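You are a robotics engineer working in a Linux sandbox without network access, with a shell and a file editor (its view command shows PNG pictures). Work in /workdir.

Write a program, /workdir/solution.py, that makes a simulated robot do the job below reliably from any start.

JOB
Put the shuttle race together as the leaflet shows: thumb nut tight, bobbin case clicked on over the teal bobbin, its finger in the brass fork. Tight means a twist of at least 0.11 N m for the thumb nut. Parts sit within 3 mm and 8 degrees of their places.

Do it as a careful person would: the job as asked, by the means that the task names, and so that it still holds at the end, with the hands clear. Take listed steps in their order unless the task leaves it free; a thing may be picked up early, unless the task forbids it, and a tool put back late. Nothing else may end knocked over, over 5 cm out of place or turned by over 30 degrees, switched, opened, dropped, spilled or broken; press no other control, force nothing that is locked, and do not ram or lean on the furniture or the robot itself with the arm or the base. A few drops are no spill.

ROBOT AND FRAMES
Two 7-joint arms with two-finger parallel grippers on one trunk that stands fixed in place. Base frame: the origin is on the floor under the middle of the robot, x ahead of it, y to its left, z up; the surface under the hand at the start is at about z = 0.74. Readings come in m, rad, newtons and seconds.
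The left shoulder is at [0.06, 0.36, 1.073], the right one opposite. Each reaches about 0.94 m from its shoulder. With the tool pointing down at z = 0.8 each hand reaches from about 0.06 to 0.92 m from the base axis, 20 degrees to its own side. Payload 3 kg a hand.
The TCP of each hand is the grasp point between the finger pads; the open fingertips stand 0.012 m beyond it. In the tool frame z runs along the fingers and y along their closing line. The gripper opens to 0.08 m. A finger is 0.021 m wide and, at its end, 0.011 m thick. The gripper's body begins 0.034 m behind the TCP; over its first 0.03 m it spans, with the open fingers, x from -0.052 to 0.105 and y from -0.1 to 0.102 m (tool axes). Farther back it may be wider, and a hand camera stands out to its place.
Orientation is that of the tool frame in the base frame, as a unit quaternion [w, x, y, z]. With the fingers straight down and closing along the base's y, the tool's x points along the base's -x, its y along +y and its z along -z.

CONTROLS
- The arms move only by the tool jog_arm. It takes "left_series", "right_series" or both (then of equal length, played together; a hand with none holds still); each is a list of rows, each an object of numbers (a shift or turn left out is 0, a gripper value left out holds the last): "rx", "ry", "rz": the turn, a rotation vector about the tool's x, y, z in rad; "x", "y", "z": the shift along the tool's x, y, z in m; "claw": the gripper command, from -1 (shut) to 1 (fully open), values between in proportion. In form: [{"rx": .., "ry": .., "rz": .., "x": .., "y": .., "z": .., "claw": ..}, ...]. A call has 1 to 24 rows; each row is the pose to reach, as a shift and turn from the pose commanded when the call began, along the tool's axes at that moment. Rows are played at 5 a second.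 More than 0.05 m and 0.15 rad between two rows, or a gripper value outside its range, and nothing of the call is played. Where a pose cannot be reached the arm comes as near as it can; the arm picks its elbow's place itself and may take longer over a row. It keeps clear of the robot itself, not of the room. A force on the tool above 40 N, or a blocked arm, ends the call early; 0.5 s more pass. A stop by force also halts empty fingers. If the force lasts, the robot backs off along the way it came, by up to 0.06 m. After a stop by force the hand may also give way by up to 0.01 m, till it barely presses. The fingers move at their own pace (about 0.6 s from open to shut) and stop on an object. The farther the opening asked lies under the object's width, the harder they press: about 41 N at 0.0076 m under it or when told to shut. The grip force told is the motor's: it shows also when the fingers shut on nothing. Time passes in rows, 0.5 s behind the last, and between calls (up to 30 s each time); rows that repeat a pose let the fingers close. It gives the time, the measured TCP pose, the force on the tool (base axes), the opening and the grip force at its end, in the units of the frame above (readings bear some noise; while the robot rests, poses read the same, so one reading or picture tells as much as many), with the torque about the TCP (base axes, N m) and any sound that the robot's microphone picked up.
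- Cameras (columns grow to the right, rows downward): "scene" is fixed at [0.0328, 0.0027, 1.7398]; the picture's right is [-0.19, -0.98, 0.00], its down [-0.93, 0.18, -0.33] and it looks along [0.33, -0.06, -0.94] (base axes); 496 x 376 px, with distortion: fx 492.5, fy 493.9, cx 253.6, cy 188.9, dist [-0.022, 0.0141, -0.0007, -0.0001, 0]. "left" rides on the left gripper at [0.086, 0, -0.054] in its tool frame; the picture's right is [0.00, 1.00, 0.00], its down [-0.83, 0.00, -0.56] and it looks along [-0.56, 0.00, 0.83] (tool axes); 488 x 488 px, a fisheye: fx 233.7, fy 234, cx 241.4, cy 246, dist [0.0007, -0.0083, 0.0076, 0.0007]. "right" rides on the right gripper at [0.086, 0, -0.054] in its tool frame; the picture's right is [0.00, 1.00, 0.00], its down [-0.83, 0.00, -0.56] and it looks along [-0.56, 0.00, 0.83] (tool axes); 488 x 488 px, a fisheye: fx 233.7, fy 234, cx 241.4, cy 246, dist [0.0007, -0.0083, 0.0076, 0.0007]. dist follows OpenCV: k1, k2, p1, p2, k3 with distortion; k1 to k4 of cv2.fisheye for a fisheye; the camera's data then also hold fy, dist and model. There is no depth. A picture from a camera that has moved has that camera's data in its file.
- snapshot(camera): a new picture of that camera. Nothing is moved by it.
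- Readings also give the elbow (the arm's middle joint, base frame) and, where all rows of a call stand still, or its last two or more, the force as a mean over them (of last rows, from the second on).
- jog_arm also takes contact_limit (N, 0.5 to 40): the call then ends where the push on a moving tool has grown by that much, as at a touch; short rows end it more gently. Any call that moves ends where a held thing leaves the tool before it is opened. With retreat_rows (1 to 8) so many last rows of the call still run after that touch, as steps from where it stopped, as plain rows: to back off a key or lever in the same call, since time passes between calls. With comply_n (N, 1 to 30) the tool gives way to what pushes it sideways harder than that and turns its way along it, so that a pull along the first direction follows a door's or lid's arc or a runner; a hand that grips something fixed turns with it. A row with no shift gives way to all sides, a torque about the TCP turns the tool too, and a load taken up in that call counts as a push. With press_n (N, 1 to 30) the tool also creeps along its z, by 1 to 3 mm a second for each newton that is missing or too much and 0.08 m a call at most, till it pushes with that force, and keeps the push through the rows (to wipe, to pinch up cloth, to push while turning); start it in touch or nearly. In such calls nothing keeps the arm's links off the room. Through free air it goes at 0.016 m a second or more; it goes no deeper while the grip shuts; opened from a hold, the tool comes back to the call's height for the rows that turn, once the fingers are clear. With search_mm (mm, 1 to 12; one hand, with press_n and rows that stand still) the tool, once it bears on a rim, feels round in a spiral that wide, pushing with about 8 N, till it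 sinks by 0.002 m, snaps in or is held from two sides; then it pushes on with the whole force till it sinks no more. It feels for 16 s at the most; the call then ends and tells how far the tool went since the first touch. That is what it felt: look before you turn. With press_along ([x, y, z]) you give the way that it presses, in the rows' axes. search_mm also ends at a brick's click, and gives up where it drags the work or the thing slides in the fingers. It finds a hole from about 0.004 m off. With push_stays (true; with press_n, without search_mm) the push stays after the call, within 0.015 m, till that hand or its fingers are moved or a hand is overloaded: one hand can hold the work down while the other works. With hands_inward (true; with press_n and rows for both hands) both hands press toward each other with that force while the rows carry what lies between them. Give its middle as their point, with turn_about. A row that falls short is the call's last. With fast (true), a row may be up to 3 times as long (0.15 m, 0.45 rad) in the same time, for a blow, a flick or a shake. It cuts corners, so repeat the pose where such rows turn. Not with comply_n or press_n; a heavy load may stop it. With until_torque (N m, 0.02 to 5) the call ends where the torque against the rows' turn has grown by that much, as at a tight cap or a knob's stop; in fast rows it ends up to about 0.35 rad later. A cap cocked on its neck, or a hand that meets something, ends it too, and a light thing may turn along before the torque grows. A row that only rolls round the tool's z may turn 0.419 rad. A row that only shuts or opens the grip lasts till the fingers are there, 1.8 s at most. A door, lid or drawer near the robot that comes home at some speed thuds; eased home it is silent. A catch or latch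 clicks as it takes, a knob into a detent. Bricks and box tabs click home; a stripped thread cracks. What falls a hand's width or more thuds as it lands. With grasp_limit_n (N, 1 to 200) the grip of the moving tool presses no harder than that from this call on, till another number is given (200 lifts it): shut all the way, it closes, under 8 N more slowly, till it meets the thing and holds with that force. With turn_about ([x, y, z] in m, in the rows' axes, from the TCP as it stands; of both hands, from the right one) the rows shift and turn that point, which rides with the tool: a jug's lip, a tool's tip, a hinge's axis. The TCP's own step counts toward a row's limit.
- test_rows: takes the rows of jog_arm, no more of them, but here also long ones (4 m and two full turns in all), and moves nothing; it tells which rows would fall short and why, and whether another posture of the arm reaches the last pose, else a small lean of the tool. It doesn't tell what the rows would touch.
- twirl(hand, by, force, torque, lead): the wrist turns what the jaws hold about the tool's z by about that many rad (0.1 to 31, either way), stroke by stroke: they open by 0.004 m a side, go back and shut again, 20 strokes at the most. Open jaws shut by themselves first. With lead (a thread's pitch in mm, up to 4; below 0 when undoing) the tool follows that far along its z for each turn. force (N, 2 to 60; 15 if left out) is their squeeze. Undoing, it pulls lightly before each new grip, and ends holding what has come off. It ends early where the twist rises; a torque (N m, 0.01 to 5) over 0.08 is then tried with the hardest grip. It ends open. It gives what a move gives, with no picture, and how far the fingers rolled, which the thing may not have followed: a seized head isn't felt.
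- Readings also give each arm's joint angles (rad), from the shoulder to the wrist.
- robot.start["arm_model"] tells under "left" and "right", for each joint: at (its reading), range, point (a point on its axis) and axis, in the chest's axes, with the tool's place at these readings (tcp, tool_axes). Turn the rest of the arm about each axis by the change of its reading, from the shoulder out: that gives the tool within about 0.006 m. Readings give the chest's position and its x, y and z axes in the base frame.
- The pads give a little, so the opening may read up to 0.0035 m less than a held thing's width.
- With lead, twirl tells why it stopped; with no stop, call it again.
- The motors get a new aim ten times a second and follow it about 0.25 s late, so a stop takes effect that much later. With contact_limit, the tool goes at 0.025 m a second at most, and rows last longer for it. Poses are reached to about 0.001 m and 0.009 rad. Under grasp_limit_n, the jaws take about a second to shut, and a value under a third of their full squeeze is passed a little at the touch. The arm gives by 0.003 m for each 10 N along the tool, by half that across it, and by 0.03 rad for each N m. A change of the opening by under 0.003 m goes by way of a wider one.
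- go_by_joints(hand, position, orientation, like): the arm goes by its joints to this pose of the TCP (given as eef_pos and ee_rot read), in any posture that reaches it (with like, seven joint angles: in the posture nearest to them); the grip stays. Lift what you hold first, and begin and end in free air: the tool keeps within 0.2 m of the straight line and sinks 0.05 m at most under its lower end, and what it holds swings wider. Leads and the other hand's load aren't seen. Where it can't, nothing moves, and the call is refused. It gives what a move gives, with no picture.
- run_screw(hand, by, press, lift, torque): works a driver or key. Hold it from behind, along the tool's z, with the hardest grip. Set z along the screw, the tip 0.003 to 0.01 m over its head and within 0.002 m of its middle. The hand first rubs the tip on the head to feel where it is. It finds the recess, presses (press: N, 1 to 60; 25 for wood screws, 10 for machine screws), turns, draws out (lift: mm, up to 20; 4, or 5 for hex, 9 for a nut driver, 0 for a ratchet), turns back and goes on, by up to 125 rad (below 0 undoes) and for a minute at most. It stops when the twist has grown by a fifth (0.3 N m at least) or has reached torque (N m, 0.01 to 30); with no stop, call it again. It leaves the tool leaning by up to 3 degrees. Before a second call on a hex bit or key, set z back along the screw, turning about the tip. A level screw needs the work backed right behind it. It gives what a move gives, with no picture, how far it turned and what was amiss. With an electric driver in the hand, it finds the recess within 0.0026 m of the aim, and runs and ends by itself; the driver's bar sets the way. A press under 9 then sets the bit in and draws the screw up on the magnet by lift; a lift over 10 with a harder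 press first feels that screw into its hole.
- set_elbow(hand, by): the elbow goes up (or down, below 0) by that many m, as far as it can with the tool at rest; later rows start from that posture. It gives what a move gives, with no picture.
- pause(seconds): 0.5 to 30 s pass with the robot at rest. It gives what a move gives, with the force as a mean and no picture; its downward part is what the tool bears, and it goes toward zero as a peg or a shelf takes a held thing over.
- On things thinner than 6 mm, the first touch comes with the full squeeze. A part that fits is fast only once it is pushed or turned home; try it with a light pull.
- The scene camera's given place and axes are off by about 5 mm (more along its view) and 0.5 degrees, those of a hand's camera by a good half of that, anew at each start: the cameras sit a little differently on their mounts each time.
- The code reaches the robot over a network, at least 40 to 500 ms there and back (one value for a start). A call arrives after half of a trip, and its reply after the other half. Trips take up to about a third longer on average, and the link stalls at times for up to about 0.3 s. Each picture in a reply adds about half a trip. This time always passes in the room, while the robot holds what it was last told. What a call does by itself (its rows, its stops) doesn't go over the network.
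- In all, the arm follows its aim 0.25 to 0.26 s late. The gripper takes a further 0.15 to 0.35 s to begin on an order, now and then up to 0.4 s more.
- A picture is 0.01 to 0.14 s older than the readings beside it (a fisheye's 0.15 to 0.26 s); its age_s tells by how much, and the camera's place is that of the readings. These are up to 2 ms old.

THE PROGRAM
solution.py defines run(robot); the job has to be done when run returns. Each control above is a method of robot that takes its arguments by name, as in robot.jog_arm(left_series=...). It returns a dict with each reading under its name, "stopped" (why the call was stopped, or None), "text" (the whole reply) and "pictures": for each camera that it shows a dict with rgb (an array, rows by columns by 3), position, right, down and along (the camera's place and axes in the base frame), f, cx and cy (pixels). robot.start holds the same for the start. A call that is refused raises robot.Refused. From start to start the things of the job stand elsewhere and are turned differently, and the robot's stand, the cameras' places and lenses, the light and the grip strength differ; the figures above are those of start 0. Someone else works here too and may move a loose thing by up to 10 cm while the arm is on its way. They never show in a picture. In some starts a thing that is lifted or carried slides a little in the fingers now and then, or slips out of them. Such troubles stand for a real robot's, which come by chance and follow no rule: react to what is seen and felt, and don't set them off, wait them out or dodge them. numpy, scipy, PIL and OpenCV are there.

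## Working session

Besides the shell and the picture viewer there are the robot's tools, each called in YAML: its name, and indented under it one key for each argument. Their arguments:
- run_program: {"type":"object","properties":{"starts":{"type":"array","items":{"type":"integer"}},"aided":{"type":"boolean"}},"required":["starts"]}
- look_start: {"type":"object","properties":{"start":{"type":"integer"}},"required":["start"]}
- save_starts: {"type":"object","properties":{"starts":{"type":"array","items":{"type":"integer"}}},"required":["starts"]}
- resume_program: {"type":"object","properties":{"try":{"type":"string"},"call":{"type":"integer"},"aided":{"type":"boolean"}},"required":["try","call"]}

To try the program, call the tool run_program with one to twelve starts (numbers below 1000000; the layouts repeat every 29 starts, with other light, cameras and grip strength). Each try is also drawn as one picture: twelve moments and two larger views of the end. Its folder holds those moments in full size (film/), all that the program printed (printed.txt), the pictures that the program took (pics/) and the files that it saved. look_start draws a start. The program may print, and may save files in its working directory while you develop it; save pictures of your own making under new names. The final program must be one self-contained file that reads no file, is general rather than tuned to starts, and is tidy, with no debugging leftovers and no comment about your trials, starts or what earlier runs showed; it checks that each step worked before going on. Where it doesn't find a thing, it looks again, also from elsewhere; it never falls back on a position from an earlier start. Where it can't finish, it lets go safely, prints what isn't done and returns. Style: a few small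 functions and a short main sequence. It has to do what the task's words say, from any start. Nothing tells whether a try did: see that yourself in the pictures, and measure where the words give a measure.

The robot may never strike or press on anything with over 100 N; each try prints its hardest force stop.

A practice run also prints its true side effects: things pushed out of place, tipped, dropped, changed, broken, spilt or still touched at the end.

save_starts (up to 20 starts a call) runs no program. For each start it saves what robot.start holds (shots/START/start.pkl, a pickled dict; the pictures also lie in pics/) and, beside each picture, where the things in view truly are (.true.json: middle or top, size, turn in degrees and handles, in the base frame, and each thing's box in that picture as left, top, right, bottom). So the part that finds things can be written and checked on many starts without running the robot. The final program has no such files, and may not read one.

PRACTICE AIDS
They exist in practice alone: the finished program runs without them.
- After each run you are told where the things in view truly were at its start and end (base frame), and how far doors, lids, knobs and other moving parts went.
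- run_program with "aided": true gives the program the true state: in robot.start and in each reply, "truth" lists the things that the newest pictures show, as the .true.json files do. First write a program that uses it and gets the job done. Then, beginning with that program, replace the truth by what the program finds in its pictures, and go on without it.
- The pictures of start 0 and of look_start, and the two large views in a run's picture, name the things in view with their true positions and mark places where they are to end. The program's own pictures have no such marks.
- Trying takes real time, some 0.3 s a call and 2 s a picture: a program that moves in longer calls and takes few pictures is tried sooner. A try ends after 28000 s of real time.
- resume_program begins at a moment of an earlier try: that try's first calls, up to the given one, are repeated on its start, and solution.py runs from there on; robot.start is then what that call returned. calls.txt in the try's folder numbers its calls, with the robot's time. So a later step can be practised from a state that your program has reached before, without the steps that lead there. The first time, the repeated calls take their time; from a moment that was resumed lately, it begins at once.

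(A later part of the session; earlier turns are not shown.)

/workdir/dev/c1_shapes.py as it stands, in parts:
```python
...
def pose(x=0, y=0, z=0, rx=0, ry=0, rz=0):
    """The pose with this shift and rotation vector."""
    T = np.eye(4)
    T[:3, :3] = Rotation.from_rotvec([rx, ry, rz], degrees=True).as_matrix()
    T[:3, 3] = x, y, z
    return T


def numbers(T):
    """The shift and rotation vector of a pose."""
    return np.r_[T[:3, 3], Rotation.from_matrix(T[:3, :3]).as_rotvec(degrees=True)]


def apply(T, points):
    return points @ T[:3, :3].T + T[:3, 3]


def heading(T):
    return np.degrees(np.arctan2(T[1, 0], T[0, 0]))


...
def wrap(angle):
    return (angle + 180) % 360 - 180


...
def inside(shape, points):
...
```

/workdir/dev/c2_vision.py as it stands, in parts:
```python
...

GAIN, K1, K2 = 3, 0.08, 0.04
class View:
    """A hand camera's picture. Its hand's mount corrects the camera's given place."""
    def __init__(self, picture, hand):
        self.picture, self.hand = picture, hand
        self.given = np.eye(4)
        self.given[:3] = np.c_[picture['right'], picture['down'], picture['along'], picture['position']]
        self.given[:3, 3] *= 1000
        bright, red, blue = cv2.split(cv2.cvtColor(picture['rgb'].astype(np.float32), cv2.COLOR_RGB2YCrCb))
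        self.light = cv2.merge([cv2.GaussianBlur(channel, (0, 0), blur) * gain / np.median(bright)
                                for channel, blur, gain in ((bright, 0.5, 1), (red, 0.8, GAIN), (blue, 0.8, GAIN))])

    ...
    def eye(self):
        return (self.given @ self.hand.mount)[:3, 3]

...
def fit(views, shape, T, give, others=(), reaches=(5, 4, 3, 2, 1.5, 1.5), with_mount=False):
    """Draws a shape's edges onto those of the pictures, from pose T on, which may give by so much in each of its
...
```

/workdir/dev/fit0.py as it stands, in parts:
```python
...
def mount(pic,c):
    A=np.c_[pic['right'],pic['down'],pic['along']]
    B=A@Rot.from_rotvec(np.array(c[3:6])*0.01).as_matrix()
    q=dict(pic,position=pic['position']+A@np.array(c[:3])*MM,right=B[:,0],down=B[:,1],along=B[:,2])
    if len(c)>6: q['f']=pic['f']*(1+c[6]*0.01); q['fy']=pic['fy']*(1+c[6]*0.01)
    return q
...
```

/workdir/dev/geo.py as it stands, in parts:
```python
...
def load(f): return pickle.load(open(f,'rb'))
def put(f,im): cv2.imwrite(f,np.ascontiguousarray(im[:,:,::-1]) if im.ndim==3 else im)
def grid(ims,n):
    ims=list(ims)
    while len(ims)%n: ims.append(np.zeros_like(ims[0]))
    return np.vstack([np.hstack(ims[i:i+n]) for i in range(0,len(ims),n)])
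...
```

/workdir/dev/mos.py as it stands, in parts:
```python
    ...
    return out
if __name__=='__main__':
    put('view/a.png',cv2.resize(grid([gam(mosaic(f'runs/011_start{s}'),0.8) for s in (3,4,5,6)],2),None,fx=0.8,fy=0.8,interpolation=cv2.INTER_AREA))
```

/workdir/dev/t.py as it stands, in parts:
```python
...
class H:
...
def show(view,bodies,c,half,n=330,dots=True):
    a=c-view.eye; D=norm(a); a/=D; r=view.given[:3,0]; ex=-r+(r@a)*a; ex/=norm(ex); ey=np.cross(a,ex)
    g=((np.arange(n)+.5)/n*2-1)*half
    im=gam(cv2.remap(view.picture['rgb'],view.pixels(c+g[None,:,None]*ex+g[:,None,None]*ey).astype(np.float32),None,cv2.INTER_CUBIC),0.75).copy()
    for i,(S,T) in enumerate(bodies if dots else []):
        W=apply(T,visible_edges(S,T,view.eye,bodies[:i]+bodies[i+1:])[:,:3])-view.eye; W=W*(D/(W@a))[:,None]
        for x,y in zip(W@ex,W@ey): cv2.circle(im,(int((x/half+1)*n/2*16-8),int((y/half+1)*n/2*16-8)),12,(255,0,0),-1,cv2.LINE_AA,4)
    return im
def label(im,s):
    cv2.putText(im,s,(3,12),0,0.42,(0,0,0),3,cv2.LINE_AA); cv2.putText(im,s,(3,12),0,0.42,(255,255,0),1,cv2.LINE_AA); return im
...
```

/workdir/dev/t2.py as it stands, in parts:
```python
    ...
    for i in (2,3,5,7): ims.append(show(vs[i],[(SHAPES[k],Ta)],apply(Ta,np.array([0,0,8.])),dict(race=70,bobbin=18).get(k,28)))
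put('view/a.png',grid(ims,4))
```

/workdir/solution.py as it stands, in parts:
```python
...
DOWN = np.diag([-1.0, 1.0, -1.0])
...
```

```bash
cd /workdir; python3 - <<'E'
s=open('dev/c2_vision.py').read()
s=s.replace("GAIN, K1, K2 = 3, 0.08, 0.04\n","").replace("GAIN","4").replace("K1","0.15").replace("K2","0.05")
open('dev/c2_vision.py','w').write(s)
E
cat > dev/c4_hand.py <<'E'


# ---------------------------------------------------------------- hands

class Trouble(Exception):
    """A step did not work."""


TIP = 12                             # the fingertips stand this far beyond the TCP
CAMERA = np.array([86.0, 0, -54])    # in the tool frame
BODY = np.array([(x, y, -34) for x in (-52, 0, 35) for y in np.linspace(-102, 102, 13)]
                + [(x, y, -34) for x in (60, 85, 108) for y in (-25, 0, 25)])


def hull(opening):
    """Points on the underside of the hand, in the tool frame."""
    fingers = [(x, side * (opening / 2 + y), z) for x in (-10, -5, 0, 5, 10) for side in (-1, 1)
               for y, z in ((0, TIP), (5, TIP), (10, TIP), (14, TIP), (22, -8))]
    return np.vstack([BODY, fingers])


def fingers(opening):
    return tuple(box(-9, 9, y, y + 14.5, -34, TIP) for y in (opening / 2, -opening / 2 - 14.5))


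class Hand:
    def __init__(self, robot, side):
        self.robot, self.side = robot, side
        self.shoulder = np.array([60, 360 if side == 'left' else -360])
        self.mount = np.eye(4)
        self.read(robot.start)
        self.aim = self.at

    def read(self, reply):
        w, x, y, z = reply[self.side + '_ee_rot']
        self.at = pose(*1000 * np.array(reply[self.side + '_eef_pos']),
                       *Rotation.from_quat([x, y, z, w]).as_rotvec(degrees=True))
        self.width = 1000 * reply[self.side + '_gripper_width']
        self.push = reply[self.side + '_wrist_force'][2]
        self.stopped = reply.get('stopped')
        self.reply = reply

    def look(self):
        self.read(self.robot.pause(seconds=0.5))
        view = View(self.robot.snapshot(camera=self.side)['pictures'][self.side], self)
        keep(view)  # DEV
        return view

    def jog(self, goals, opening=None, **options):
        """One call through these poses. Keeps track of the pose commanded."""
        rows = []
        for goal in goals:
            step = numbers(inv(self.aim) @ goal)
            rows.append(dict(zip(('x', 'y', 'z', 'rx', 'ry', 'rz'), [*step[:3] / 1000, *np.radians(step[3:])])))
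            if opening is not None:
                rows[-1]['claw'] = min(opening, 80) / 40 - 1
        self.read(self.robot.jog_arm(**{self.side + '_series': rows}, **options))
        missed = norm((goals[-1] - self.at)[:3, 3]) > 6
        self.aim = self.at if self.stopped or missed or 'press_n' in options else goals[-1]
        if self.stopped or missed: log('  jog', self.stopped, numbers(inv(goals[-1]) @ self.at), options)  # DEV

    def follow(self, path, opening=None, **options):
        for first in range(0, len(path), 20):
            self.jog(path[first:first + 20], opening, **options)
            if self.stopped:
                break

    def move(self, goal, opening=None, step=30, **options):
        """Straight to a pose nearby."""
        change = numbers(inv(self.aim) @ goal)
        count = int(max(norm(change[:3]) / step, norm(change[3:]) / 7)) + 1
        self.follow([self.aim @ pose(*change * (i + 1) / count) for i in range(count)], opening, **options)

    def grip(self, opening, **options):
        self.jog([self.aim] * 3, opening, **options)

    def roll(self, T):
        """How far the wrist is turned at this pose from the middle of its range."""
        x, y = T[:2, 3] - self.shoulder
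        return wrap(heading(T @ DOWN) - np.degrees(np.arctan2(y, x)))

    def strain(self, T):
        """The cost of a pose near the end of the arm's reach or of the wrist's range."""
        far, roll = norm(T[:2, 3] - self.shoulder), abs(self.roll(T))
        return max(far - 740, 0) ** 2 / 200 + max(roll - 125, 0) ** 2 / 20 + roll / 200

    def travel(self, goal, terrain, opening=None, below=0):
        """Up, across above everything on the way, and down. The wrist turns the way that stays in its range."""
        start = self.aim
        turn = wrap(heading(goal @ DOWN) - heading(start @ DOWN))
        turn += 360 * round((self.roll(goal) - self.roll(start) - turn) / 360)
        rest = numbers(inv(pose(rz=turn) @ start) @ goal)[3:]
        shift = (goal - start)[:3, 3]
        count = int(max(norm(shift[:2]) / 40, (abs(turn) + norm(rest)) / 8)) + 1
        path = []
        for part in np.linspace(0, 1, count + 1):
            path.append(pose(rz=turn * part) @ start @ pose(0, 0, 0, *rest * part))
            path[-1][:3, 3] = start[:3, 3] + shift * part * [1, 1, 0]
        points = np.vstack([hull(max(self.width, opening or 0)), [(x, y, TIP + below) for x in (-40, 0, 40) for y in (-40, 0, 40)]])
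        rise = max(0, shift[2], max(terrain.sunk(apply(T, points)).max() for T in path) + 15)
        path = [pose(z=rise) @ T for T in path]
        up = [pose(z=z) @ start for z in np.linspace(0, rise, int(rise / 40) + 2)[1:-1]]
        down = [pose(z=z) @ goal for z in np.linspace(rise - shift[2], 0, int((rise - shift[2]) / 30) + 2)[1:]]
        self.follow(up + path + down, opening)
        if self.stopped or norm((goal - self.at)[:3, 3]) > 10:
            raise Trouble('the hand did not get where it was sent')
E
cat > dev/dbg.py <<'E'
import pickle, os  # DEV
np.set_printoptions(precision=2, suppress=True, linewidth=160)  # DEV
KEPT = []  # DEV
def log(*a): print(f'[{len(KEPT)}]', *[round(v, 2) if isinstance(v, float) else v for v in a])  # DEV
def keep(view, **more):  # DEV
    h = view.hand; pickle.dump(dict(view.picture, side=h.side, mount=h.mount, at=h.at, width=h.width, **more), open(f'v{len(KEPT) + 1:03d}.pkl', 'wb')); KEPT.append(view)  # DEV
E
cat > dev/exp1.py <<'E'
NAME=dict(race='shuttle race',hook='shuttle hook',ring='race ring',case='bobbin case',nut='thumb nut',bobbin='teal bobbin',tray='shuttle parts tray')
TRUTH={}
def true_pose(k):
    t=TRUTH[NAME[k]]; c=np.array(t['centre'])*1000
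    return pose(c[0],c[1],t['foot_top_z'][0]*1000,rz=t['yaw']+(90 if k=='tray' else 0))@pose(y=-dict(hook=3.75,case=5.8).get(k,0))
class Spy:
    def __init__(s,robot): s.r=robot; s.start=robot.start; s.Refused=robot.Refused; s.n=0; TRUTH.update({t['name']:t for t in robot.start['truth']})
    def __getattr__(s,n):
        def f(**k):
            r=getattr(s.r,n)(**k); s.n+=1; TRUTH.update({t['name']:t for t in r.get('truth') or []}); return r
        return f
class Terrain:
    def sunk(s,P):
        h=np.full(len(P),TABLE)
        for n,t in TRUTH.items():
            c=np.array(t['centre'])*1000
            if n=='leaflet':
                q=apply(inv(pose(c[0],c[1],rz=t['yaw']+90)),P); h=np.maximum(h,TABLE+np.clip((q[:,0]+105)*1.7,0,265)*(abs(q[:,1])<220))
            elif 'corners' in t: h=np.maximum(h,(norm(P[:,:2]-c[:2],axis=1)<130)*t['top_z']*1000)
        for k in NAME:
            if k!=getattr(s,'but',''):
                q=apply(inv(true_pose(k)),P); q[:,2]=7
                h=np.maximum(h,(inside(SHAPES[k],q) if k=='tray' else norm(q[:,:2],axis=1)<dict(race=65,ring=44,hook=22,case=24).get(k,12))*TRUTH[NAME[k]]['foot_top_z'][1]*1000)
        return h-P[:,2]
    def cost(s,T,opening,n=None): return np.maximum(s.sunk(apply(T,hull(opening)[:n])),0).sum()
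SEATS=dict(hook=pose(z=21.7),bobbin=pose(z=22.9),ring=pose(z=27),nut=pose(x=37,z=31.2),case=pose(z=22.9))
def grips(k):
    out=[]
    for flip in (0,180):
        if k=='hook': out+=[(pose(rz=a)@pose(y=6.1,z=6.5+TIP,rz=flip)@DOWN,17.4,abs(a)/30) for a in range(-35,36,7)]
        if k=='ring': out+=[(pose(rz=a+flip,z=0.9+TIP)@DOWN,53.8,abs(a)/30) for a in range(-35,36,7)]
        if k=='case': out+=[(pose(rz=a+flip+90,z=10+TIP)@DOWN,24.6,abs(a)/30) for a in range(-28,29,7)]
        if k=='bobbin': out+=[(pose(rz=a+flip,z=4+TIP)@DOWN,20.5,0) for a in range(0,180,10)]
        if k=='nut': out+=[(pose(rz=a+flip,z=8.6+TIP)@DOWN,19.5,0) for a in range(0,180,10)]
    return out
def over(hand,terrain,T,yaw=None,h=125):
    c=[pose(T[0,3],T[1,3],TABLE+h,rz=a)@DOWN@pose(*-CAMERA) for a in (range(-180,180,10) if yaw is None else [yaw])]
    return min(c,key=lambda G:hand.strain(G)+terrain.cost(G,40))
def tell(k):
    t=TRUTH[NAME[k]]; return [k,numbers(inv(true_pose('race'))@true_pose(k))[[0,1,2,5]],'tilt',t['tilt']]
def lower(hand,goal,limit=3,step=1.0):
    hand.move(goal,step=step,contact_limit=limit); 
def calibrate(hand,terrain):
    T=true_pose('race'); b=heading(over(hand,terrain,T)@DOWN); vs=[]
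    for a in (-100,0,100):
        G=over(hand,terrain,T,b+a); hand.travel(G,terrain,40); vs.append(hand.look())
    for rep in range(2):
        G=pose(z=40+27+TIP,y=-20)@min((pose(rz=a)@DOWN for a in (90,-90)),key=lambda g:hand.strain(T@g))
        if not rep: hand.travel(T@G,terrain,0); vs.append(hand.look())
        T,s=fit(vs,SHAPES['race'],T,(9,9,9,.3,.3,9),reaches=(8,8,6,5,4,3,2,1.5,1.5),with_mount=True)
        log('race',numbers(inv(true_pose('race'))@T),s,numbers(hand.mount))
    hand.move(T@G@pose(z=30)); hand.look(); f0=hand.push
    lower(hand,T@G@pose(z=50),3); log('touch',hand.push-f0,numbers(inv(T@G@pose(z=40))@hand.at),hand.reply['text'][:900])
    hand.read(hand.robot.pause(seconds=0.5)); log('touch',hand.push-f0,numbers(inv(T@G@pose(z=40))@hand.at))
    dz=apply(inv(T@G@pose(z=40)),hand.at[:3,3])[2]
    A=inv(vs[0].given)@pose(z=-dz)@vs[0].given; hand.mount=A@hand.mount; T=pose(z=-dz)@T
    hand.move(T@G); log('mount',numbers(hand.mount),'table',T[2,3])
    return T
def pick(hand,terrain,k,race):
    T=pose(z=race[2,3]-TABLE)@true_pose(k); terrain.but=''
    hand.travel(over(hand,terrain,T),terrain,40); v=hand.look()
    T=pose(z=race[2,3]-TABLE)@true_pose(k)
    T,s=fit([v],SHAPES[k],T,(5,5,.05,.05,.05,9),reaches=(9,8,6,5,4,3,2,1.5,1.5))
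    terrain.but=k
    G,w,_=min(grips(k),key=lambda g:g[2]+hand.strain(T@g[0])+terrain.cost(T@g[0],g[1]+10)+(k not in('nut','bobbin'))*(hand.strain(race@SEATS[k]@g[0])+terrain.cost(race@SEATS[k]@g[0],g[1],len(BODY))))
    hand.travel(pose(z=25)@T@G,terrain,w+10); v2=hand.look()
    T2,s2=fit([v,v2],SHAPES[k],T,(5,5,3,1,1,9)); log(k,'fit',s,s2,numbers(inv(T)@T2),'grip',numbers(G@DOWN))
    hand.move(T@G,step=5,contact_limit=6); hand.grip(0); hand.look()
    held=inv(hand.at)@T; log('width',hand.width,w,'held',numbers(G@held),hand.reply['right_gripper_force'])
    held[1,3]=inv(G)[1,3]
    hand.move(pose(z=40)@hand.aim,step=15); v=hand.look()
    T2,s=fit([v],SHAPES[k],hand.at@held,(2,2,.3,2,2,3),others=[(fingers(hand.width),hand.at)]); log('in hand',numbers(inv(hand.at@held)@T2),s,hand.width,hand.push)
    return held
def place(hand,terrain,k,race,held,done,above):
    seat=race@SEATS[k]
    if k in('nut','bobbin'): seat=min((seat@pose(rz=a) for a in range(0,360,10)),key=lambda S:hand.strain(S@inv(held)))
    hand.travel(pose(z=above+20)@seat@inv(held),terrain,below=12); v=hand.look()
    others=[(SHAPES[d],race@SEATS[d]) for d in done]+[(SHAPES[k],hand.at@held),(fingers(hand.width),hand.at)]
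    R2,s=fit([v],SHAPES['race'],race,(5,5,.05,.05,.05,5),others); log('race again',numbers(inv(race)@R2),s)
    T2,s=fit([v],SHAPES[k],hand.at@held,(2,2,.3,2,2,3),others=[(fingers(hand.width),hand.at)]); log('in hand',numbers(inv(hand.at@held)@T2),s,hand.width,hand.push)
    hand.move(pose(z=above)@seat@inv(held),step=5); f0=hand.push
    for z in np.arange(above-2,-2.1,-2):
        hand.move(pose(z=z)@seat@inv(held),step=.7,contact_limit=4)
        log('  down',z,numbers(inv(seat)@hand.at@held),np.array(hand.reply['right_wrist_force']),hand.reply.get('sound'))
        if hand.stopped or hand.push>f0+4: break
    hand.look(); log(tell(k),'call',hand.robot.n)
    return seat
def run(robot):
    robot=Spy(robot); hand=Hand(robot,'right'); left=Hand(robot,'left'); terrain=Terrain()
    left.move(pose(400,500,1050)@DOWN)
    race=calibrate(hand,terrain); done=[]
    log('STATE',race.round(4).tolist(),hand.mount.round(5).tolist())
    for k,above in [('hook',8),('bobbin',18),('ring',18),('nut',14)]:
        held=pick(hand,terrain,k,race); seat=place(hand,terrain,k,race,held,done,above)
        if k=='nut':
            for i in range(4):
                hand.read(robot.twirl(hand='right',by=12,force=15,torque=0.13,lead=0.8)); hand.aim=hand.at; log(hand.reply['text'][:1200]); hand.look(); log(tell(k),tell('race'),numbers(inv(seat)@hand.at@held),'call',robot.n)
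                if hand.stopped: break
        else: hand.grip(hand.width+6)
        hand.move(pose(z=30)@hand.aim,step=10); hand.look(); log(tell(k),'call',robot.n); done.append(k)
E
cat > dev/build.py <<'E'
import sys,glob
parts=sorted(glob.glob('dev/c[0-9]_*.py')); mode=sys.argv[1]
if mode.startswith('exp'): parts=[p for p in parts if int(p[5]) in (1,2,4)]+['dev/dbg.py',f'dev/{mode}.py']
elif mode=='dev': parts+=['dev/dbg.py']+[f'dev/{m}.py' for m in sys.argv[2:]]
s=''.join(open(p).read() for p in parts)
if mode=='final': s=''.join(l for l in s.splitlines(True) if not l.rstrip().endswith('# DEV'))
compile(s,'solution.py','exec'); open('solution.py','w').write(s); print(len(s.splitlines()),'lines')
E
python3 dev/build.py exp1
```

```text
451 lines
```

run_program:
  starts: [2]
  aided: true

```text
start 2: the program ran to its end; ended at 379 s after 144 calls; force stops 0; side effects: none; picture: runs/014_start2/film.png
truly, at the start (base frame, m): shuttle race middle [0.481, 0.012, 0.761], turned 160.0 degrees; shuttle hook middle [0.629, 0.013, 0.749], turned -20.0 degrees; teal bobbin middle [0.65, -0.106, 0.746], turned 116.0 degrees; race ring middle [0.468, 0.131, 0.746], turned -88.0 degrees; thumb nut middle [0.534, 0.12, 0.748], turned 28.0 degrees; bobbin case middle [0.516, -0.344, 0.749], turned 176.0 degrees; shuttle parts tray middle [0.48, -0.204, 0.747], turned -89.0 degrees; yellow t-shirt middle [0.756, 0.35, 0.777]; leaflet middle [0.806, -0.072, 0.873], turned -92.0 degrees; green long-sleeved top middle [0.753, -0.453, 0.769]
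truly, at the end (base frame, m): shuttle race middle [0.48, 0.011, 0.761], turned 162.0 degrees; shuttle hook middle [0.479, 0.009, 0.771], turned 162.0 degrees; teal bobbin middle [0.479, 0.012, 0.77], turned 151.0 degrees; race ring middle [0.48, 0.012, 0.774], turned 161.0 degrees; thumb nut middle [0.445, 0.023, 0.781], turned -8.0 degrees; bobbin case middle [0.516, -0.344, 0.749], turned 176.0 degrees; shuttle parts tray middle [0.48, -0.204, 0.747], turned -89.0 degrees; leaflet middle [0.806, -0.072, 0.873], turned -92.0 degrees
.168, 0.51, -0.354, 2.206, 0.384, 0.494, 1.836]
right_elbow: [0.1741, -0.1675, 1.3103]
chest position: [0.0002, -0.0001, 1.0729]
chest axes: [[1.0, 0.0, 0.0], [0.0, 1.0, 0.0], [0.0, 0.0, 1.0]]
fingers rolled: 12.008
strokes: 5
[34] ['nut', array([ 36.67,   0.99,  35.  , -71.  ]), 'tilt', 0] ['race', array([-0.,  0.,  0., -0.]), 'tilt', 0] [  -0.07   -0.53    5.73   -1.02    0.5  -116.03] call 135
[34] time_s: 319.0
left_eef_pos: [0.4001, 0.4994, 1.0499]
left_ee_rot: [0.0, 0.0, 1.0, 0.0]
left_wrist_force: [0.1, -1.1, -0.8]
left_mean force: [-0.14, 0.1, 0.16]
left_torque: [-0.02, -0.01, 0.02]
left_gripper_width: 0.0796
left_gripper_force: 0.0
left_joint angles: [-0.11, -0.557, -0.267, 2.655, -0.162, 1.033, -0.253]
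left_elbow: [-0.0413, 0.3719, 1.3839]
right_eef_pos: [0.4453, 0.023, 0.797]
right_ee_rot: [-0.011, 0.37, 0.929, -0.007]
right_wrist_force: [0.1, 0.7, -0.2]
right_mean force: [-0.29, 0.11, 0.0]
right_torque: [0.01, 0.01, 0.01]
right_gripper_width: 0.031
right_gripper_force: 0.0
right_joint angles: [1.018, 0.49, -0.218, 2.208, 0.251, 0.487, 1.358]
right_elbow: [0.1901, -0.1841, 1.3163]
chest position: [0.0002, -0.0001, 1.0729]
chest axes: [[1.0, 0.0, 0.0], [0.0, 1.0, 0.0], [0.0, 0.0, 1.0]]
fingers rolled: 12.008
strokes: 5
[35] ['nut', array([ 37. ,  -0.6,  33. , -40. ]), 'tilt', 0] ['race', array([0., 0., 0., 0.]), 'tilt', 0] [ -0.51  -0.96   4.63  -0.99   1.27 -83.59] call 138
[35] time_s: 375.1
left_eef_pos: [0.4001, 0.4994, 1.0499]
left_ee_rot: [0.0, -0.001, 1.0, 0.0]
left_wrist_force: [1.2, 0.3, -0.2]
left_mean force: [-0.15, 0.05, 0.04]
left_torque: [0.02, 0.01, -0.03]
left_gripper_width: 0.0796
left_gripper_force: 0.1
left_joint angles: [-0.11, -0.557, -0.267, 2.655, -0.162, 1.033, -0.253]
left_elbow: [-0.0413, 0.3719, 1.3839]
right_eef_pos: [0.4449, 0.0235, 0.7971]
right_ee_rot: [-0.013, 0.098, 0.995, -0.004]
right_wrist_force: [0.4, -0.7, 0.4]
right_mean force: [0.21, -0.07, 0.16]
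right_torque: [-0.01, -0.02, 0.01]
right_gripper_width: 0.03
right_gripper_force: 0.1
right_joint angles: [0.852, 0.478, -0.063, 2.213, 0.094, 0.475, 0.908]
right_elbow: [0.21, -0.1987, 1.3152]
chest position: [0.0002, -0.0001, 1.0729]
chest axes: [[1.0, 0.0, 0.0], [0.0, 1.0, 0.0], [0.0, 0.0, 1.0]]
fingers rolled: 12.008
strokes: 5
[36] ['nut', array([  37. ,   -0.6,   33. , -170. ]), 'tilt', 0] ['race', array([0., 0., 0., 0.]), 'tilt', 0] [ -0.75  -0.25   4.63  -0.52   1.38 -51.41] call 141
[37] ['nut', array([  37. ,   -0.6,   33. , -170. ]), 'tilt', 0] call 144
```

```bash
cd /workdir; grep -v "^left_\|^chest\|^right_\(elbow\|joint\)" runs/014_start2/printed.txt | cut -c1-220 | head -150
```

```text
[4] race [-0.13  0.67 -0.07  0.26  0.49  0.57] 0.19 [ 1.11  4.54  1.84  1.62 -1.   -0.6 ]
[4] race [0.8  0.86 6.51 0.05 0.05 0.51] 0.51 [-1.91  3.64 -0.09 -0.24 -0.07 -0.2 ]
[5]   jog stopped in row 19 (right hand): the force on the tool changed by as much as was asked; the commanded pose now lies on the row's line, as far along as the tool got [-0.19  0.18 -3.56 -0.28  0.07  0.05] {'contact
[5] touch 0.1 [-0.19  0.18  5.49 -0.28  0.07  0.05] time_s: 31.5
right_eef_pos: [0.4865, 0.0306, 0.78]
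right_ee_rot: [-0.002, -0.577, 0.817, 0.001]
right_wrist_force: [0.2, 0.0, 0.3]
right_torque: [0.05, -0.01, -0.01]
right_gripper_width: 0.0002
right_gripper_force: 16.4
right joints allow a turn about the tool's z of: [3.142, -3.84]
stopped in row 19 (right hand): the force on the tool changed by as much as was asked; the co
[5] touch -0.5 [-0.1   0.15  5.49 -0.28  0.07  0.05]
[5] mount [-1.9   0.53  4.44 -0.24 -0.07 -0.2 ] table 741.02
[5] STATE [[-0.9427, -0.3336, -0.0005, 479.9532], [0.3336, -0.9427, 0.0012, 11.4663], [-0.0009, 0.0009, 1.0, 741.0185], [0.0, 0.0, 0.0, 1.0]] [[0.99999, 0.00357, -0.00123, -1.89655], [-0.00357, 0.99999, 0.00414, 0.53192]
[7] hook fit 0.63 0.55 [ 0.04 -0.02  0.36 -0.37 -0.62  0.58] grip [ 0.   6.1 18.5  0.  -0.   0. ]
[8] width 16.4 17.4 held [-0.24  0.1  -0.56 -0.17  0.32  0.03] 20.9
[9] in hand [ 1.01 -1.12  0.2  -0.64  0.45  2.31] 0.4 16.4 -0.3
[10] race again [ 0.08  0.35 -0.02  0.01 -0.01 -0.  ] 0.39
[10] in hand [0.45 0.92 0.2  0.62 0.5  0.64] 0.28 16.4 0.0
[10]   down 6.0 [-0.58  0.15  5.88  0.11  0.32  0.18] [0.8 1.1 0. ] None
[10]   down 4.0 [-0.72 -0.33  3.38  0.11  0.32  0.18] [ 1.8  1.6 -1. ] None
[10]   down 2.0 [-0.66 -0.34  2.5  -0.02  0.42  0.18] [2.1 2.8 1.7] None
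[10]   down 0.0 [-0.94 -0.44  0.5  -0.02  0.42  0.18] [2. 2. 1.] None
[10]   jog stopped in row 3 (right hand): the force on the tool changed by as much as was asked; the commanded pose now lies on the row's line, as far along as the tool got [ 0.9  -0.46 -2.2  -0.11  0.33 -0.18] {'contact
[10]   down -2.0 [-1.   -0.43  0.18  0.11  0.32  0.18] [0.9 1.  0.7] None
[11] ['hook', array([ 0.85, -0.25, 22.  , -0.  ]), 'tilt', 0] call 44
[12] ['hook', array([ 0.85, -0.25, 22.  , -0.  ]), 'tilt', 0] call 48
[14] bobbin fit 0.59 0.55 [ 0.02 -0.03  0.78  0.23  0.42  1.58] grip [   0.    0.   16.   -0.   -0. -110.]
[15] width 18.9 20.5 held [-0.2  -1.51 -0.08  0.13  0.32 -0.05] 21.2
[16] in hand [-1.14 -0.68  0.1  -0.48  0.67  0.  ] 0.6 18.9 -0.6
[17] race again [ 0.01 -0.3  -0.01 -0.    0.01  0.13] 0.46
[17] in hand [-0.05 -0.72  0.11 -0.44  0.74  0.01] 0.61 18.9 -0.2
[17]   down 16.0 [ 0.47  0.29 16.6  -0.2  -0.09  0.15] [-0.2  0.3  0.2] None
[17]   down 14.0 [ 0.51  0.42 14.5  -0.2  -0.09  0.15] [-0.2 -1.3 -0.4] None
[17]   down 12.0 [ 0.79  0.12 12.2  -0.2  -0.09  0.15] [ 0.9  0.  -0.3] None
[17]   down 10.0 [ 0.88  0.17 10.1  -0.2  -0.09  0.15] [ 0.5  0.8 -0.9] None
[17]   down 8.0 [ 0.71  0.07  9.1  -0.2  -0.09  0.15] [-0.8 -0.2  2.9] None
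[17]   jog stopped in row 3 (right hand): the force on the tool changed by as much as was asked; the commanded pose now lies on the row's line, as far along as the tool got [ 0.64  0.74 -3.09 -0.16 -0.16 -0.04] {'contact
[17]   down 6.0 [ 0.92  0.3   9.1  -0.2  -0.09  0.04] [-0.1  0.3  0.6] None
[18] ['bobbin', array([  0.94,   0.34,  32.  , -11.  ]), 'tilt', 1] call 73
[19] ['bobbin', array([  1.28,  -0.6 ,  24.  , -10.  ]), 'tilt', 0] call 77
[21] ring fit 0.66 0.6 [-0.03  0.03  0.04  0.13  0.    0.01] grip [  0.    0.   12.9   0.   -0.  180. ]
[22] width 53.0 53.8 held [-0.64 -0.72  0.71 -0.24  0.09  0.14] 20.6
[23] in hand [-0.27 -1.33  0.13  0.37  0.14  0.1 ] 0.56 53.0 -1.1
[24] race again [-0.25 -0.1  -0.01  0.    0.02 -0.07] 0.42
[24] in hand [-0.52  0.76  0.23  0.22  0.37  0.06] 0.56 53.0 -0.2
[24]   down 16.0 [-0.36  0.83 15.99  0.05  0.09  0.04] [-0.3  0.  -0.7] None
[24]   down 14.0 [-0.57  0.54 13.79  0.05  0.09  0.04] [ 0.4 -0.1 -0.2] None
[24]   down 12.0 [-0.18  0.04 11.89  0.05  0.09  0.04] [0.3 0.5 0.5] None
[24]   down 10.0 [-0.11 -0.2  10.59 -0.18  0.06  0.18] [1.1 3.4 1.2] None
[24]   down 8.0 [-0.03 -0.17  8.19 -0.2   0.17  0.18] [1.8 3.9 2.6] None
[24]   jog stopped in row 3 (right hand): the force on the tool changed by as much as was asked; the commanded pose now lies on the row's line, as far along as the tool got [-0.05  0.25 -2.09 -0.2  -0.17 -0.18] {'contact
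[24]   down 6.0 [-0.09 -0.3   8.09 -0.2   0.17  0.18] [-0.4  0.1  0.4] None
[25] ['ring', array([-1.28,  0.6 , 28.  ,  1.  ]), 'tilt', 10] call 102
[26] ['ring', array([ 0.94,  0.34, 28.  , -0.  ]), 'tilt', 0] call 106
[28] nut fit 0.67 0.56 [-0.02 -0.15 -0.15 -0.36  0.11 -0.24] grip [ 0.   0.  20.6  0.  -0.  20. ]
[29] width 18.8 19.5 held [-0.08  0.73  0.42 -0.02 -0.23  0.34] 21.4
[30] in hand [ 0.05  0.21  0.07 -0.86  1.63  0.  ] 0.56 18.8 -0.1
[31] race again [-0.34 -0.66 -0.01  0.01  0.    0.09] 0.54
[31] in hand [ 0.71  0.57  0.16 -1.05  1.36 -0.  ] 0.55 18.8 -0.1
[31]   down 12.0 [ 0.12 -0.36 11.53  0.06  0.24 -0.4 ] [-0.2 -0.4 -0.1] None
[31]   down 10.0 [ 0.15 -0.27 10.13  0.06  0.24 -0.4 ] [-0.2 -0.6  0. ] None
[31]   down 8.0 [ 0.06 -0.23  8.23  0.06  0.24 -0.4 ] [ 0.7 -0.1 -0.8] None
[31]   jog stopped in row 3 (right hand): the force on the tool changed by as much as was asked; the commanded pose now lies on the row's line, as far along as the tool got [ 0.39 -0.17 -0.33 -0.03  0.24  0.4 ] {'contact
[31]   down 6.0 [-0.39 -0.32  6.33 -0.06  0.24 -0.4 ] [-0.3 -0.9 -1.5] None
[32] ['nut', array([  37.  ,    0.05,   38.  , -139.  ]), 'tilt', 0] call 129
[32] time_s: 222.3
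right_eef_pos: [0.4455, 0.0238, 0.7989]
right_ee_rot: [-0.004, -0.586, 0.811, -0.002]
right_wrist_force: [-0.4, -0.1, 0.5]
right_mean force: [-0.26, 0.04, -0.1]
right_torque: [0.0, 0.01, -0.02]
right_gripper_width: 0.0298
right_gripper_force: 0.0
fingers rolled: 12.008
strokes: 6
[33] ['nut', array([  37.  ,    0.05,   36.  , -104.  ]), 'tilt', 0] ['race', array([ 0.,  0.,  0., -0.]), 'tilt', 0] [ 0.47 -0.22  6.53 -0.11  0.22 31.53] call 132
[33] time_s: 267.1
right_eef_pos: [0.4455, 0.0236, 0.7981]
right_ee_rot: [-0.004, 0.615, 0.789, -0.006]
right_wrist_force: [0.9, 0.3, 0.2]
right_mean force: [-0.28, 0.23, 0.08]
right_torque: [-0.04, -0.01, 0.02]
right_gripper_width: 0.0298
right_gripper_force: 0.1
fingers rolled: 12.008
strokes: 5
[34] ['nut', array([ 36.67,   0.99,  35.  , -71.  ]), 'tilt', 0] ['race', array([-0.,  0.,  0., -0.]), 'tilt', 0] [  -0.07   -0.53    5.73   -1.02    0.5  -116.03] call 135
[34] time_s: 319.0
right_eef_pos: [0.4453, 0.023, 0.797]
right_ee_rot: [-0.011, 0.37, 0.929, -0.007]
right_wrist_force: [0.1, 0.7, -0.2]
right_mean force: [-0.29, 0.11, 0.0]
right_torque: [0.01, 0.01, 0.01]
right_gripper_width: 0.031
right_gripper_force: 0.0
fingers rolled: 12.008
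strokes: 5
[35] ['nut', array([ 37. ,  -0.6,  33. , -40. ]), 'tilt', 0] ['race', array([0., 0., 0., 0.]), 'tilt', 0] [ -0.51  -0.96   4.63  -0.99   1.27 -83.59] call 138
[35] time_s: 375.1
right_eef_pos: [0.4449, 0.0235, 0.7971]
right_ee_rot: [-0.013, 0.098, 0.995, -0.004]
right_wrist_force: [0.4, -0.7, 0.4]
right_mean force: [0.21, -0.07, 0.16]
right_torque: [-0.01, -0.02, 0.01]
right_gripper_width: 0.03
right_gripper_force: 0.1
fingers rolled: 12.008
strokes: 5
[36] ['nut', array([  37. ,   -0.6,   33. , -170. ]), 'tilt', 0] ['race', array([0., 0., 0., 0.]), 'tilt', 0] [ -0.75  -0.25   4.63  -0.52   1.38 -51.41] call 141
[37] ['nut', array([  37. ,   -0.6,   33. , -170. ]), 'tilt', 0] call 144
```

View /workdir/runs/014_start2/film.png

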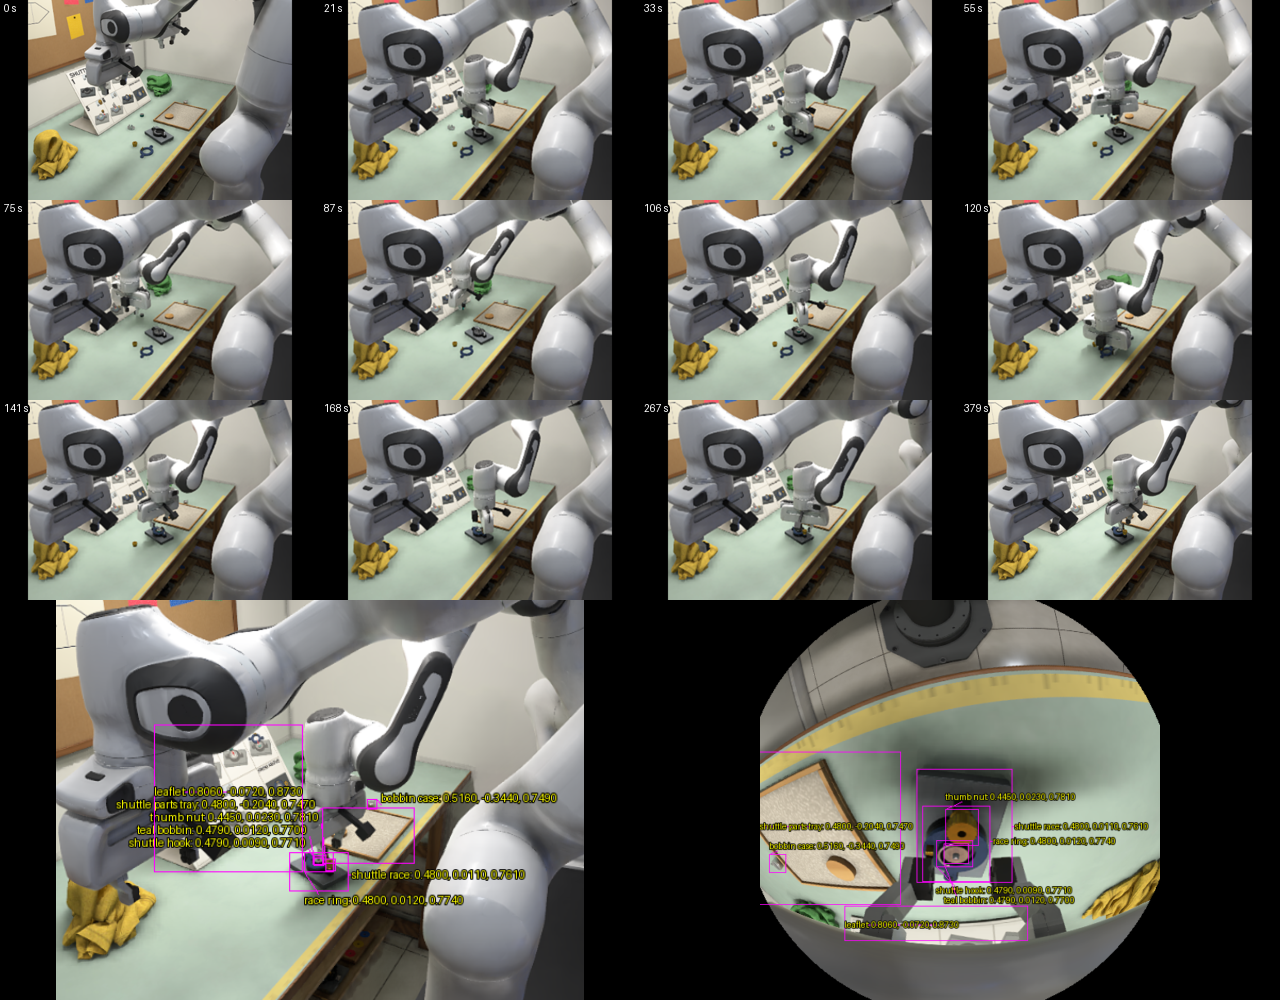

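```bash
cd /workdir; cat > dev/v2.py <<'E'
from t import *
def kept(run,i):
    p=load(f'runs/{glob.glob(f"runs/{run}*")[0][5:]}/v{i:03d}.pkl'); h=H(); h.mount=p['mount']; h.at=p['at']; h.width=p['width']; return View(p,h)
if __name__=='__main__':
    ims=[]; half=float(sys.argv[2])
    for i in sys.argv[3:]:
        v=kept(sys.argv[1],int(i)); ims.append(label(show(v,[],apply(v.hand.at,np.array([0,0,10.])),half,330),i))
    put('view/a.png',grid(ims,4))
E
python3 dev/v2.py 014 42 8 9 10 11 15 16 17 18 22 23 24 25 30 32 35 36
```

```text
(no output)
```

View /workdir/view/a.png

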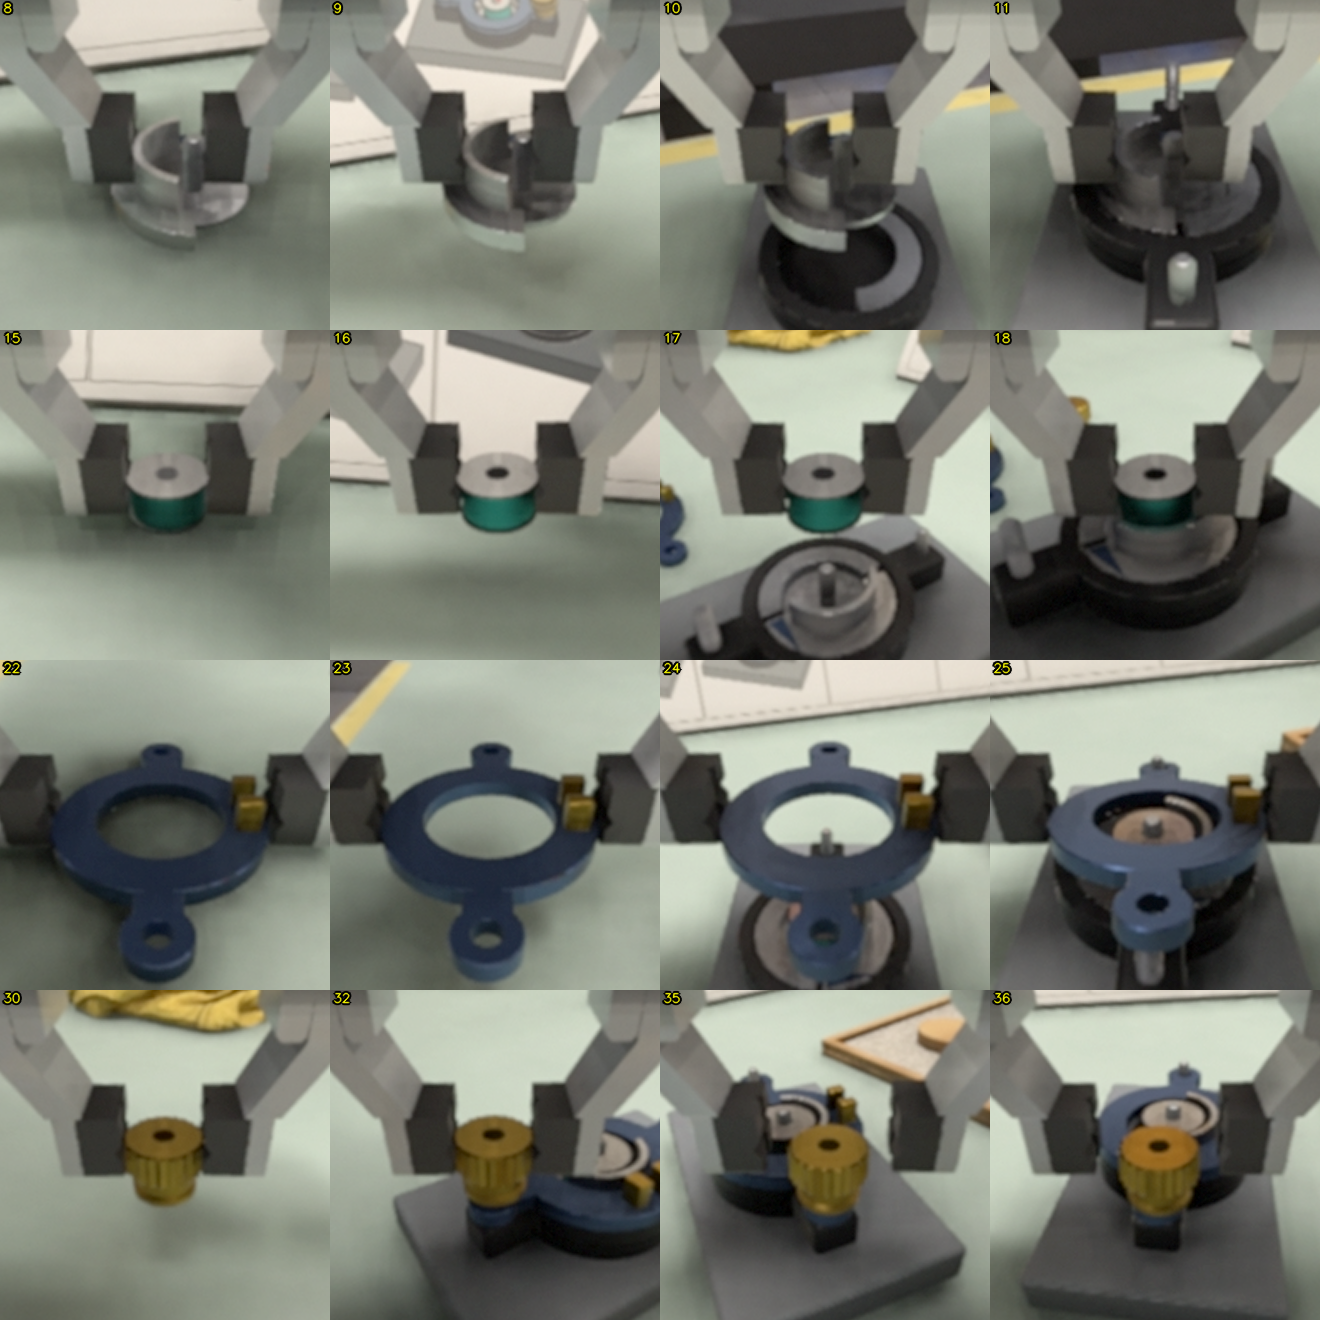

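```bash
cd /workdir; cat > dev/t3.py <<'E'
from v2 import *
for i in range(1,38):
    v=kept('014',i); M=inv(v.hand.at)@v.given; print(i,M[:3,3],numbers(M@inv(pose(*(M0:=globals().get('M0',numbers(M))))))[3:])
E
python3 dev/t3.py; sed -n 1,30p runs/014_start2/calls.txt | cut -c1-200
```

```text
1 [ 86.02  -1.28 -54.12] [-0.  0. -0.]
2 [ 87.47  -0.08 -54.12] [0.09 0.03 0.02]
3 [ 85.99   1.06 -54.08] [-0.02  0.21 -0.03]
4 [ 87.5    0.81 -54.29] [ 0.11  0.03 -0.  ]
5 [ 87.42   0.75 -54.01] [ 0.15  0.1  -0.06]
6 [ 87.36   0.67 -54.25] [ 0.16  0.1  -0.02]
7 [ 86.81  -1.25 -54.36] [0.04 0.05 0.01]
8 [ 87.01  -1.47 -54.29] [ 0.01 -0.04 -0.12]
9 [ 86.85  -1.14 -54.39] [ 0.   -0.06  0.01]
10 [ 85.65   1.12 -53.91] [ 0.05  0.13 -0.07]
11 [ 85.36   1.13 -54.07] [ 0.06  0.12 -0.04]
12 [ 85.49   1.19 -53.87] [ 0.06  0.11 -0.07]
13 [ 87.03   1.2  -54.42] [ 0.15  0.2  -0.04]
14 [ 87.41  -0.93 -54.23] [ 0.08 -0.05 -0.11]
15 [ 87.31  -0.94 -54.13] [ 0.07 -0.05 -0.11]
16 [ 87.    -0.96 -54.42] [ 0.18  0.08 -0.1 ]
17 [ 87.66   0.16 -54.61] [ 0.08  0.06 -0.  ]
18 [ 87.59  -0.22 -54.15] [ 0.12 -0.03  0.02]
19 [ 87.75   0.05 -54.15] [ 0.12 -0.04  0.02]
20 [ 87.43   0.34 -54.31] [ 0.22  0.04 -0.01]
21 [ 86.9    0.91 -54.47] [0.14 0.1  0.08]
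22 [ 87.2    1.12 -54.07] [0.15 0.11 0.1 ]
23 [ 86.99   1.07 -54.18] [ 0.15  0.1  -0.08]
24 [ 86.94  -1.02 -54.18] [ 0.03 -0.01  0.02]
25 [ 87.09  -0.9  -54.24] [ 0.13 -0.02 -0.12]
26 [ 86.88  -1.51 -54.31] [ 0.1   0.03 -0.09]
27 [ 87.15   0.79 -54.33] [ 0.09  0.22 -0.03]
28 [ 87.55   0.02 -54.08] [ 0.09  0.07 -0.05]
29 [ 87.68   0.15 -54.38] [ 0.11  0.08 -0.14]
30 [ 87.55  -0.14 -54.18] [ 0.1   0.08 -0.15]
31 [ 87.34   0.29 -54.54] [ 0.21  0.04 -0.06]
32 [ 87.36   0.04 -54.28] [ 0.07  0.02 -0.04]
33 [ 87.44   0.6  -54.03] [ 0.13  0.08 -0.07]
34 [ 85.7   -1.05 -54.28] [-0.04  0.11  0.01]
35 [ 86.29  -1.23 -54.18] [ 0.04 -0.03 -0.01]
36 [ 87.16  -0.92 -54.02] [ 0.08 -0.09 -0.02]
37 [ 87.13  -1.12 -54.02] [ 0.09 -0.08 -0.01]
1 2.6 s jog_arm
2 7.5 s jog_arm
3 8.6 s pause
4 8.7 s snapshot
5 12.3 s jog_arm
6 13.5 s pause
7 13.6 s snapshot
8 17.3 s jog_arm
9 18.4 s pause
10 18.5 s snapshot
11 21.4 s jog_arm
12 22.5 s pause
13 22.6 s snapshot
14 25.8 s jog_arm
15 26.9 s pause
16 27.0 s snapshot
17 31.5 s jog_arm
18 32.6 s pause
19 33.6 s jog_arm
20 36.4 s jog_arm
21 37.5 s pause
22 37.6 s snapshot
23 41.9 s jog_arm
24 43.0 s pause
25 43.1 s snapshot
26 45.1 s jog_arm
27 46.7 s jog_arm
28 47.8 s pause
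29 47.9 s snapshot
30 49.2 s jog_arm
```

```bash
cd /workdir; python3 - <<'E'
s=open('dev/c2_vision.py').read()
s=s.replace("""        self.given[:3] = np.c_[picture['right'], picture['down'], picture['along'], picture['position']]
        self.given[:3, 3] *= 1000
""","""        self.given[:3] = np.c_[picture['right'], picture['down'], picture['along'], apply(hand.at, CAMERA)]
""")
open('dev/c2_vision.py','w').write(s)
s=open('dev/exp1.py').read()
open('dev/exp2.py','w').write(s[:s.index('def run(')]+'''
def brief(r): return ' | '.join(l for l in r['text'].splitlines() if not l.startswith(('left_','chest','right_elbow','right_joint a','right_ee_rot','right_wrist')))
def run(robot):
    robot=Spy(robot); hand=Hand(robot,'right')
    hand.move(pose(z=-3)@hand.aim)
    for i in range(6):
        hand.read(robot.twirl(hand='right',by=3,force=20,torque=0.15,lead=0.8)); hand.aim=hand.at; log(brief(hand.reply)); hand.look(); log(tell('nut'),tell('ring'),TRUTH[NAME['race']])
''')
E
python3 dev/build.py exp2
cat > dev/t3.py <<'E'
from t import *
for s in range(0,29,2):
    st=load(f'shots/{s}/start.pkl')
    for side in ('right',):
        p=st['pictures'][side]; w,x,y,z=st[side+'_ee_rot']; R=Rotation.from_quat([x,y,z,w]).as_matrix()
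        print(s,R.T@(np.array(p['position'])-st[side+'_eef_pos'])*1000,R.T@p['along'],p['f'],p['cx'],p['cy'],p['rgb'].shape)
E
python3 dev/t3.py
```

```text
444 lines
0 [ 87.6    0.18 -54.4 ] [-0.56 -0.    0.83] 233.7 241.4 246.0 (488, 488, 3)
2 [ 87.   -0.8 -54.1] [-0.56 -0.    0.83] 233.7 241.4 246.0 (488, 488, 3)
4 [ 87.4  -0.4 -54.4] [-0.56 -0.    0.83] 233.7 241.4 246.0 (488, 488, 3)
6 [ 86.2  -1.8 -54.1] [-0.56 -0.    0.83] 233.7 241.4 246.0 (488, 488, 3)
8 [ 86.2   1.4 -54.3] [-0.56  0.    0.83] 233.7 241.4 246.0 (488, 488, 3)
10 [ 84.9  -0.2 -54.2] [-0.56 -0.    0.83] 233.7 241.4 246.0 (488, 488, 3)
12 [ 88.3  -0.3 -54. ] [-0.56 -0.    0.83] 233.7 241.4 246.0 (488, 488, 3)
14 [ 87.1  -1.1 -54.3] [-0.56 -0.    0.83] 233.7 241.4 246.0 (488, 488, 3)
16 [ 85.5  -1.4 -54.3] [-0.56  0.    0.83] 233.7 241.4 246.0 (488, 488, 3)
18 [ 87.1   1.  -54.1] [-0.56 -0.    0.83] 233.7 241.4 246.0 (488, 488, 3)
20 [ 85.1   0.1 -54. ] [-0.56  0.    0.83] 233.7 241.4 246.0 (488, 488, 3)
22 [ 86.4  -1.8 -54.2] [-0.56  0.    0.83] 233.7 241.4 246.0 (488, 488, 3)
24 [ 86.   -1.2 -54.1] [-0.56  0.    0.83] 233.7 241.4 246.0 (488, 488, 3)
26 [ 85.3  -1.  -54.4] [-0.56  0.    0.83] 233.7 241.4 246.0 (488, 488, 3)
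28 [ 87.1  -1.3 -54. ] [-0.56  0.    0.83] 233.7 241.4 246.0 (488, 488, 3)
```

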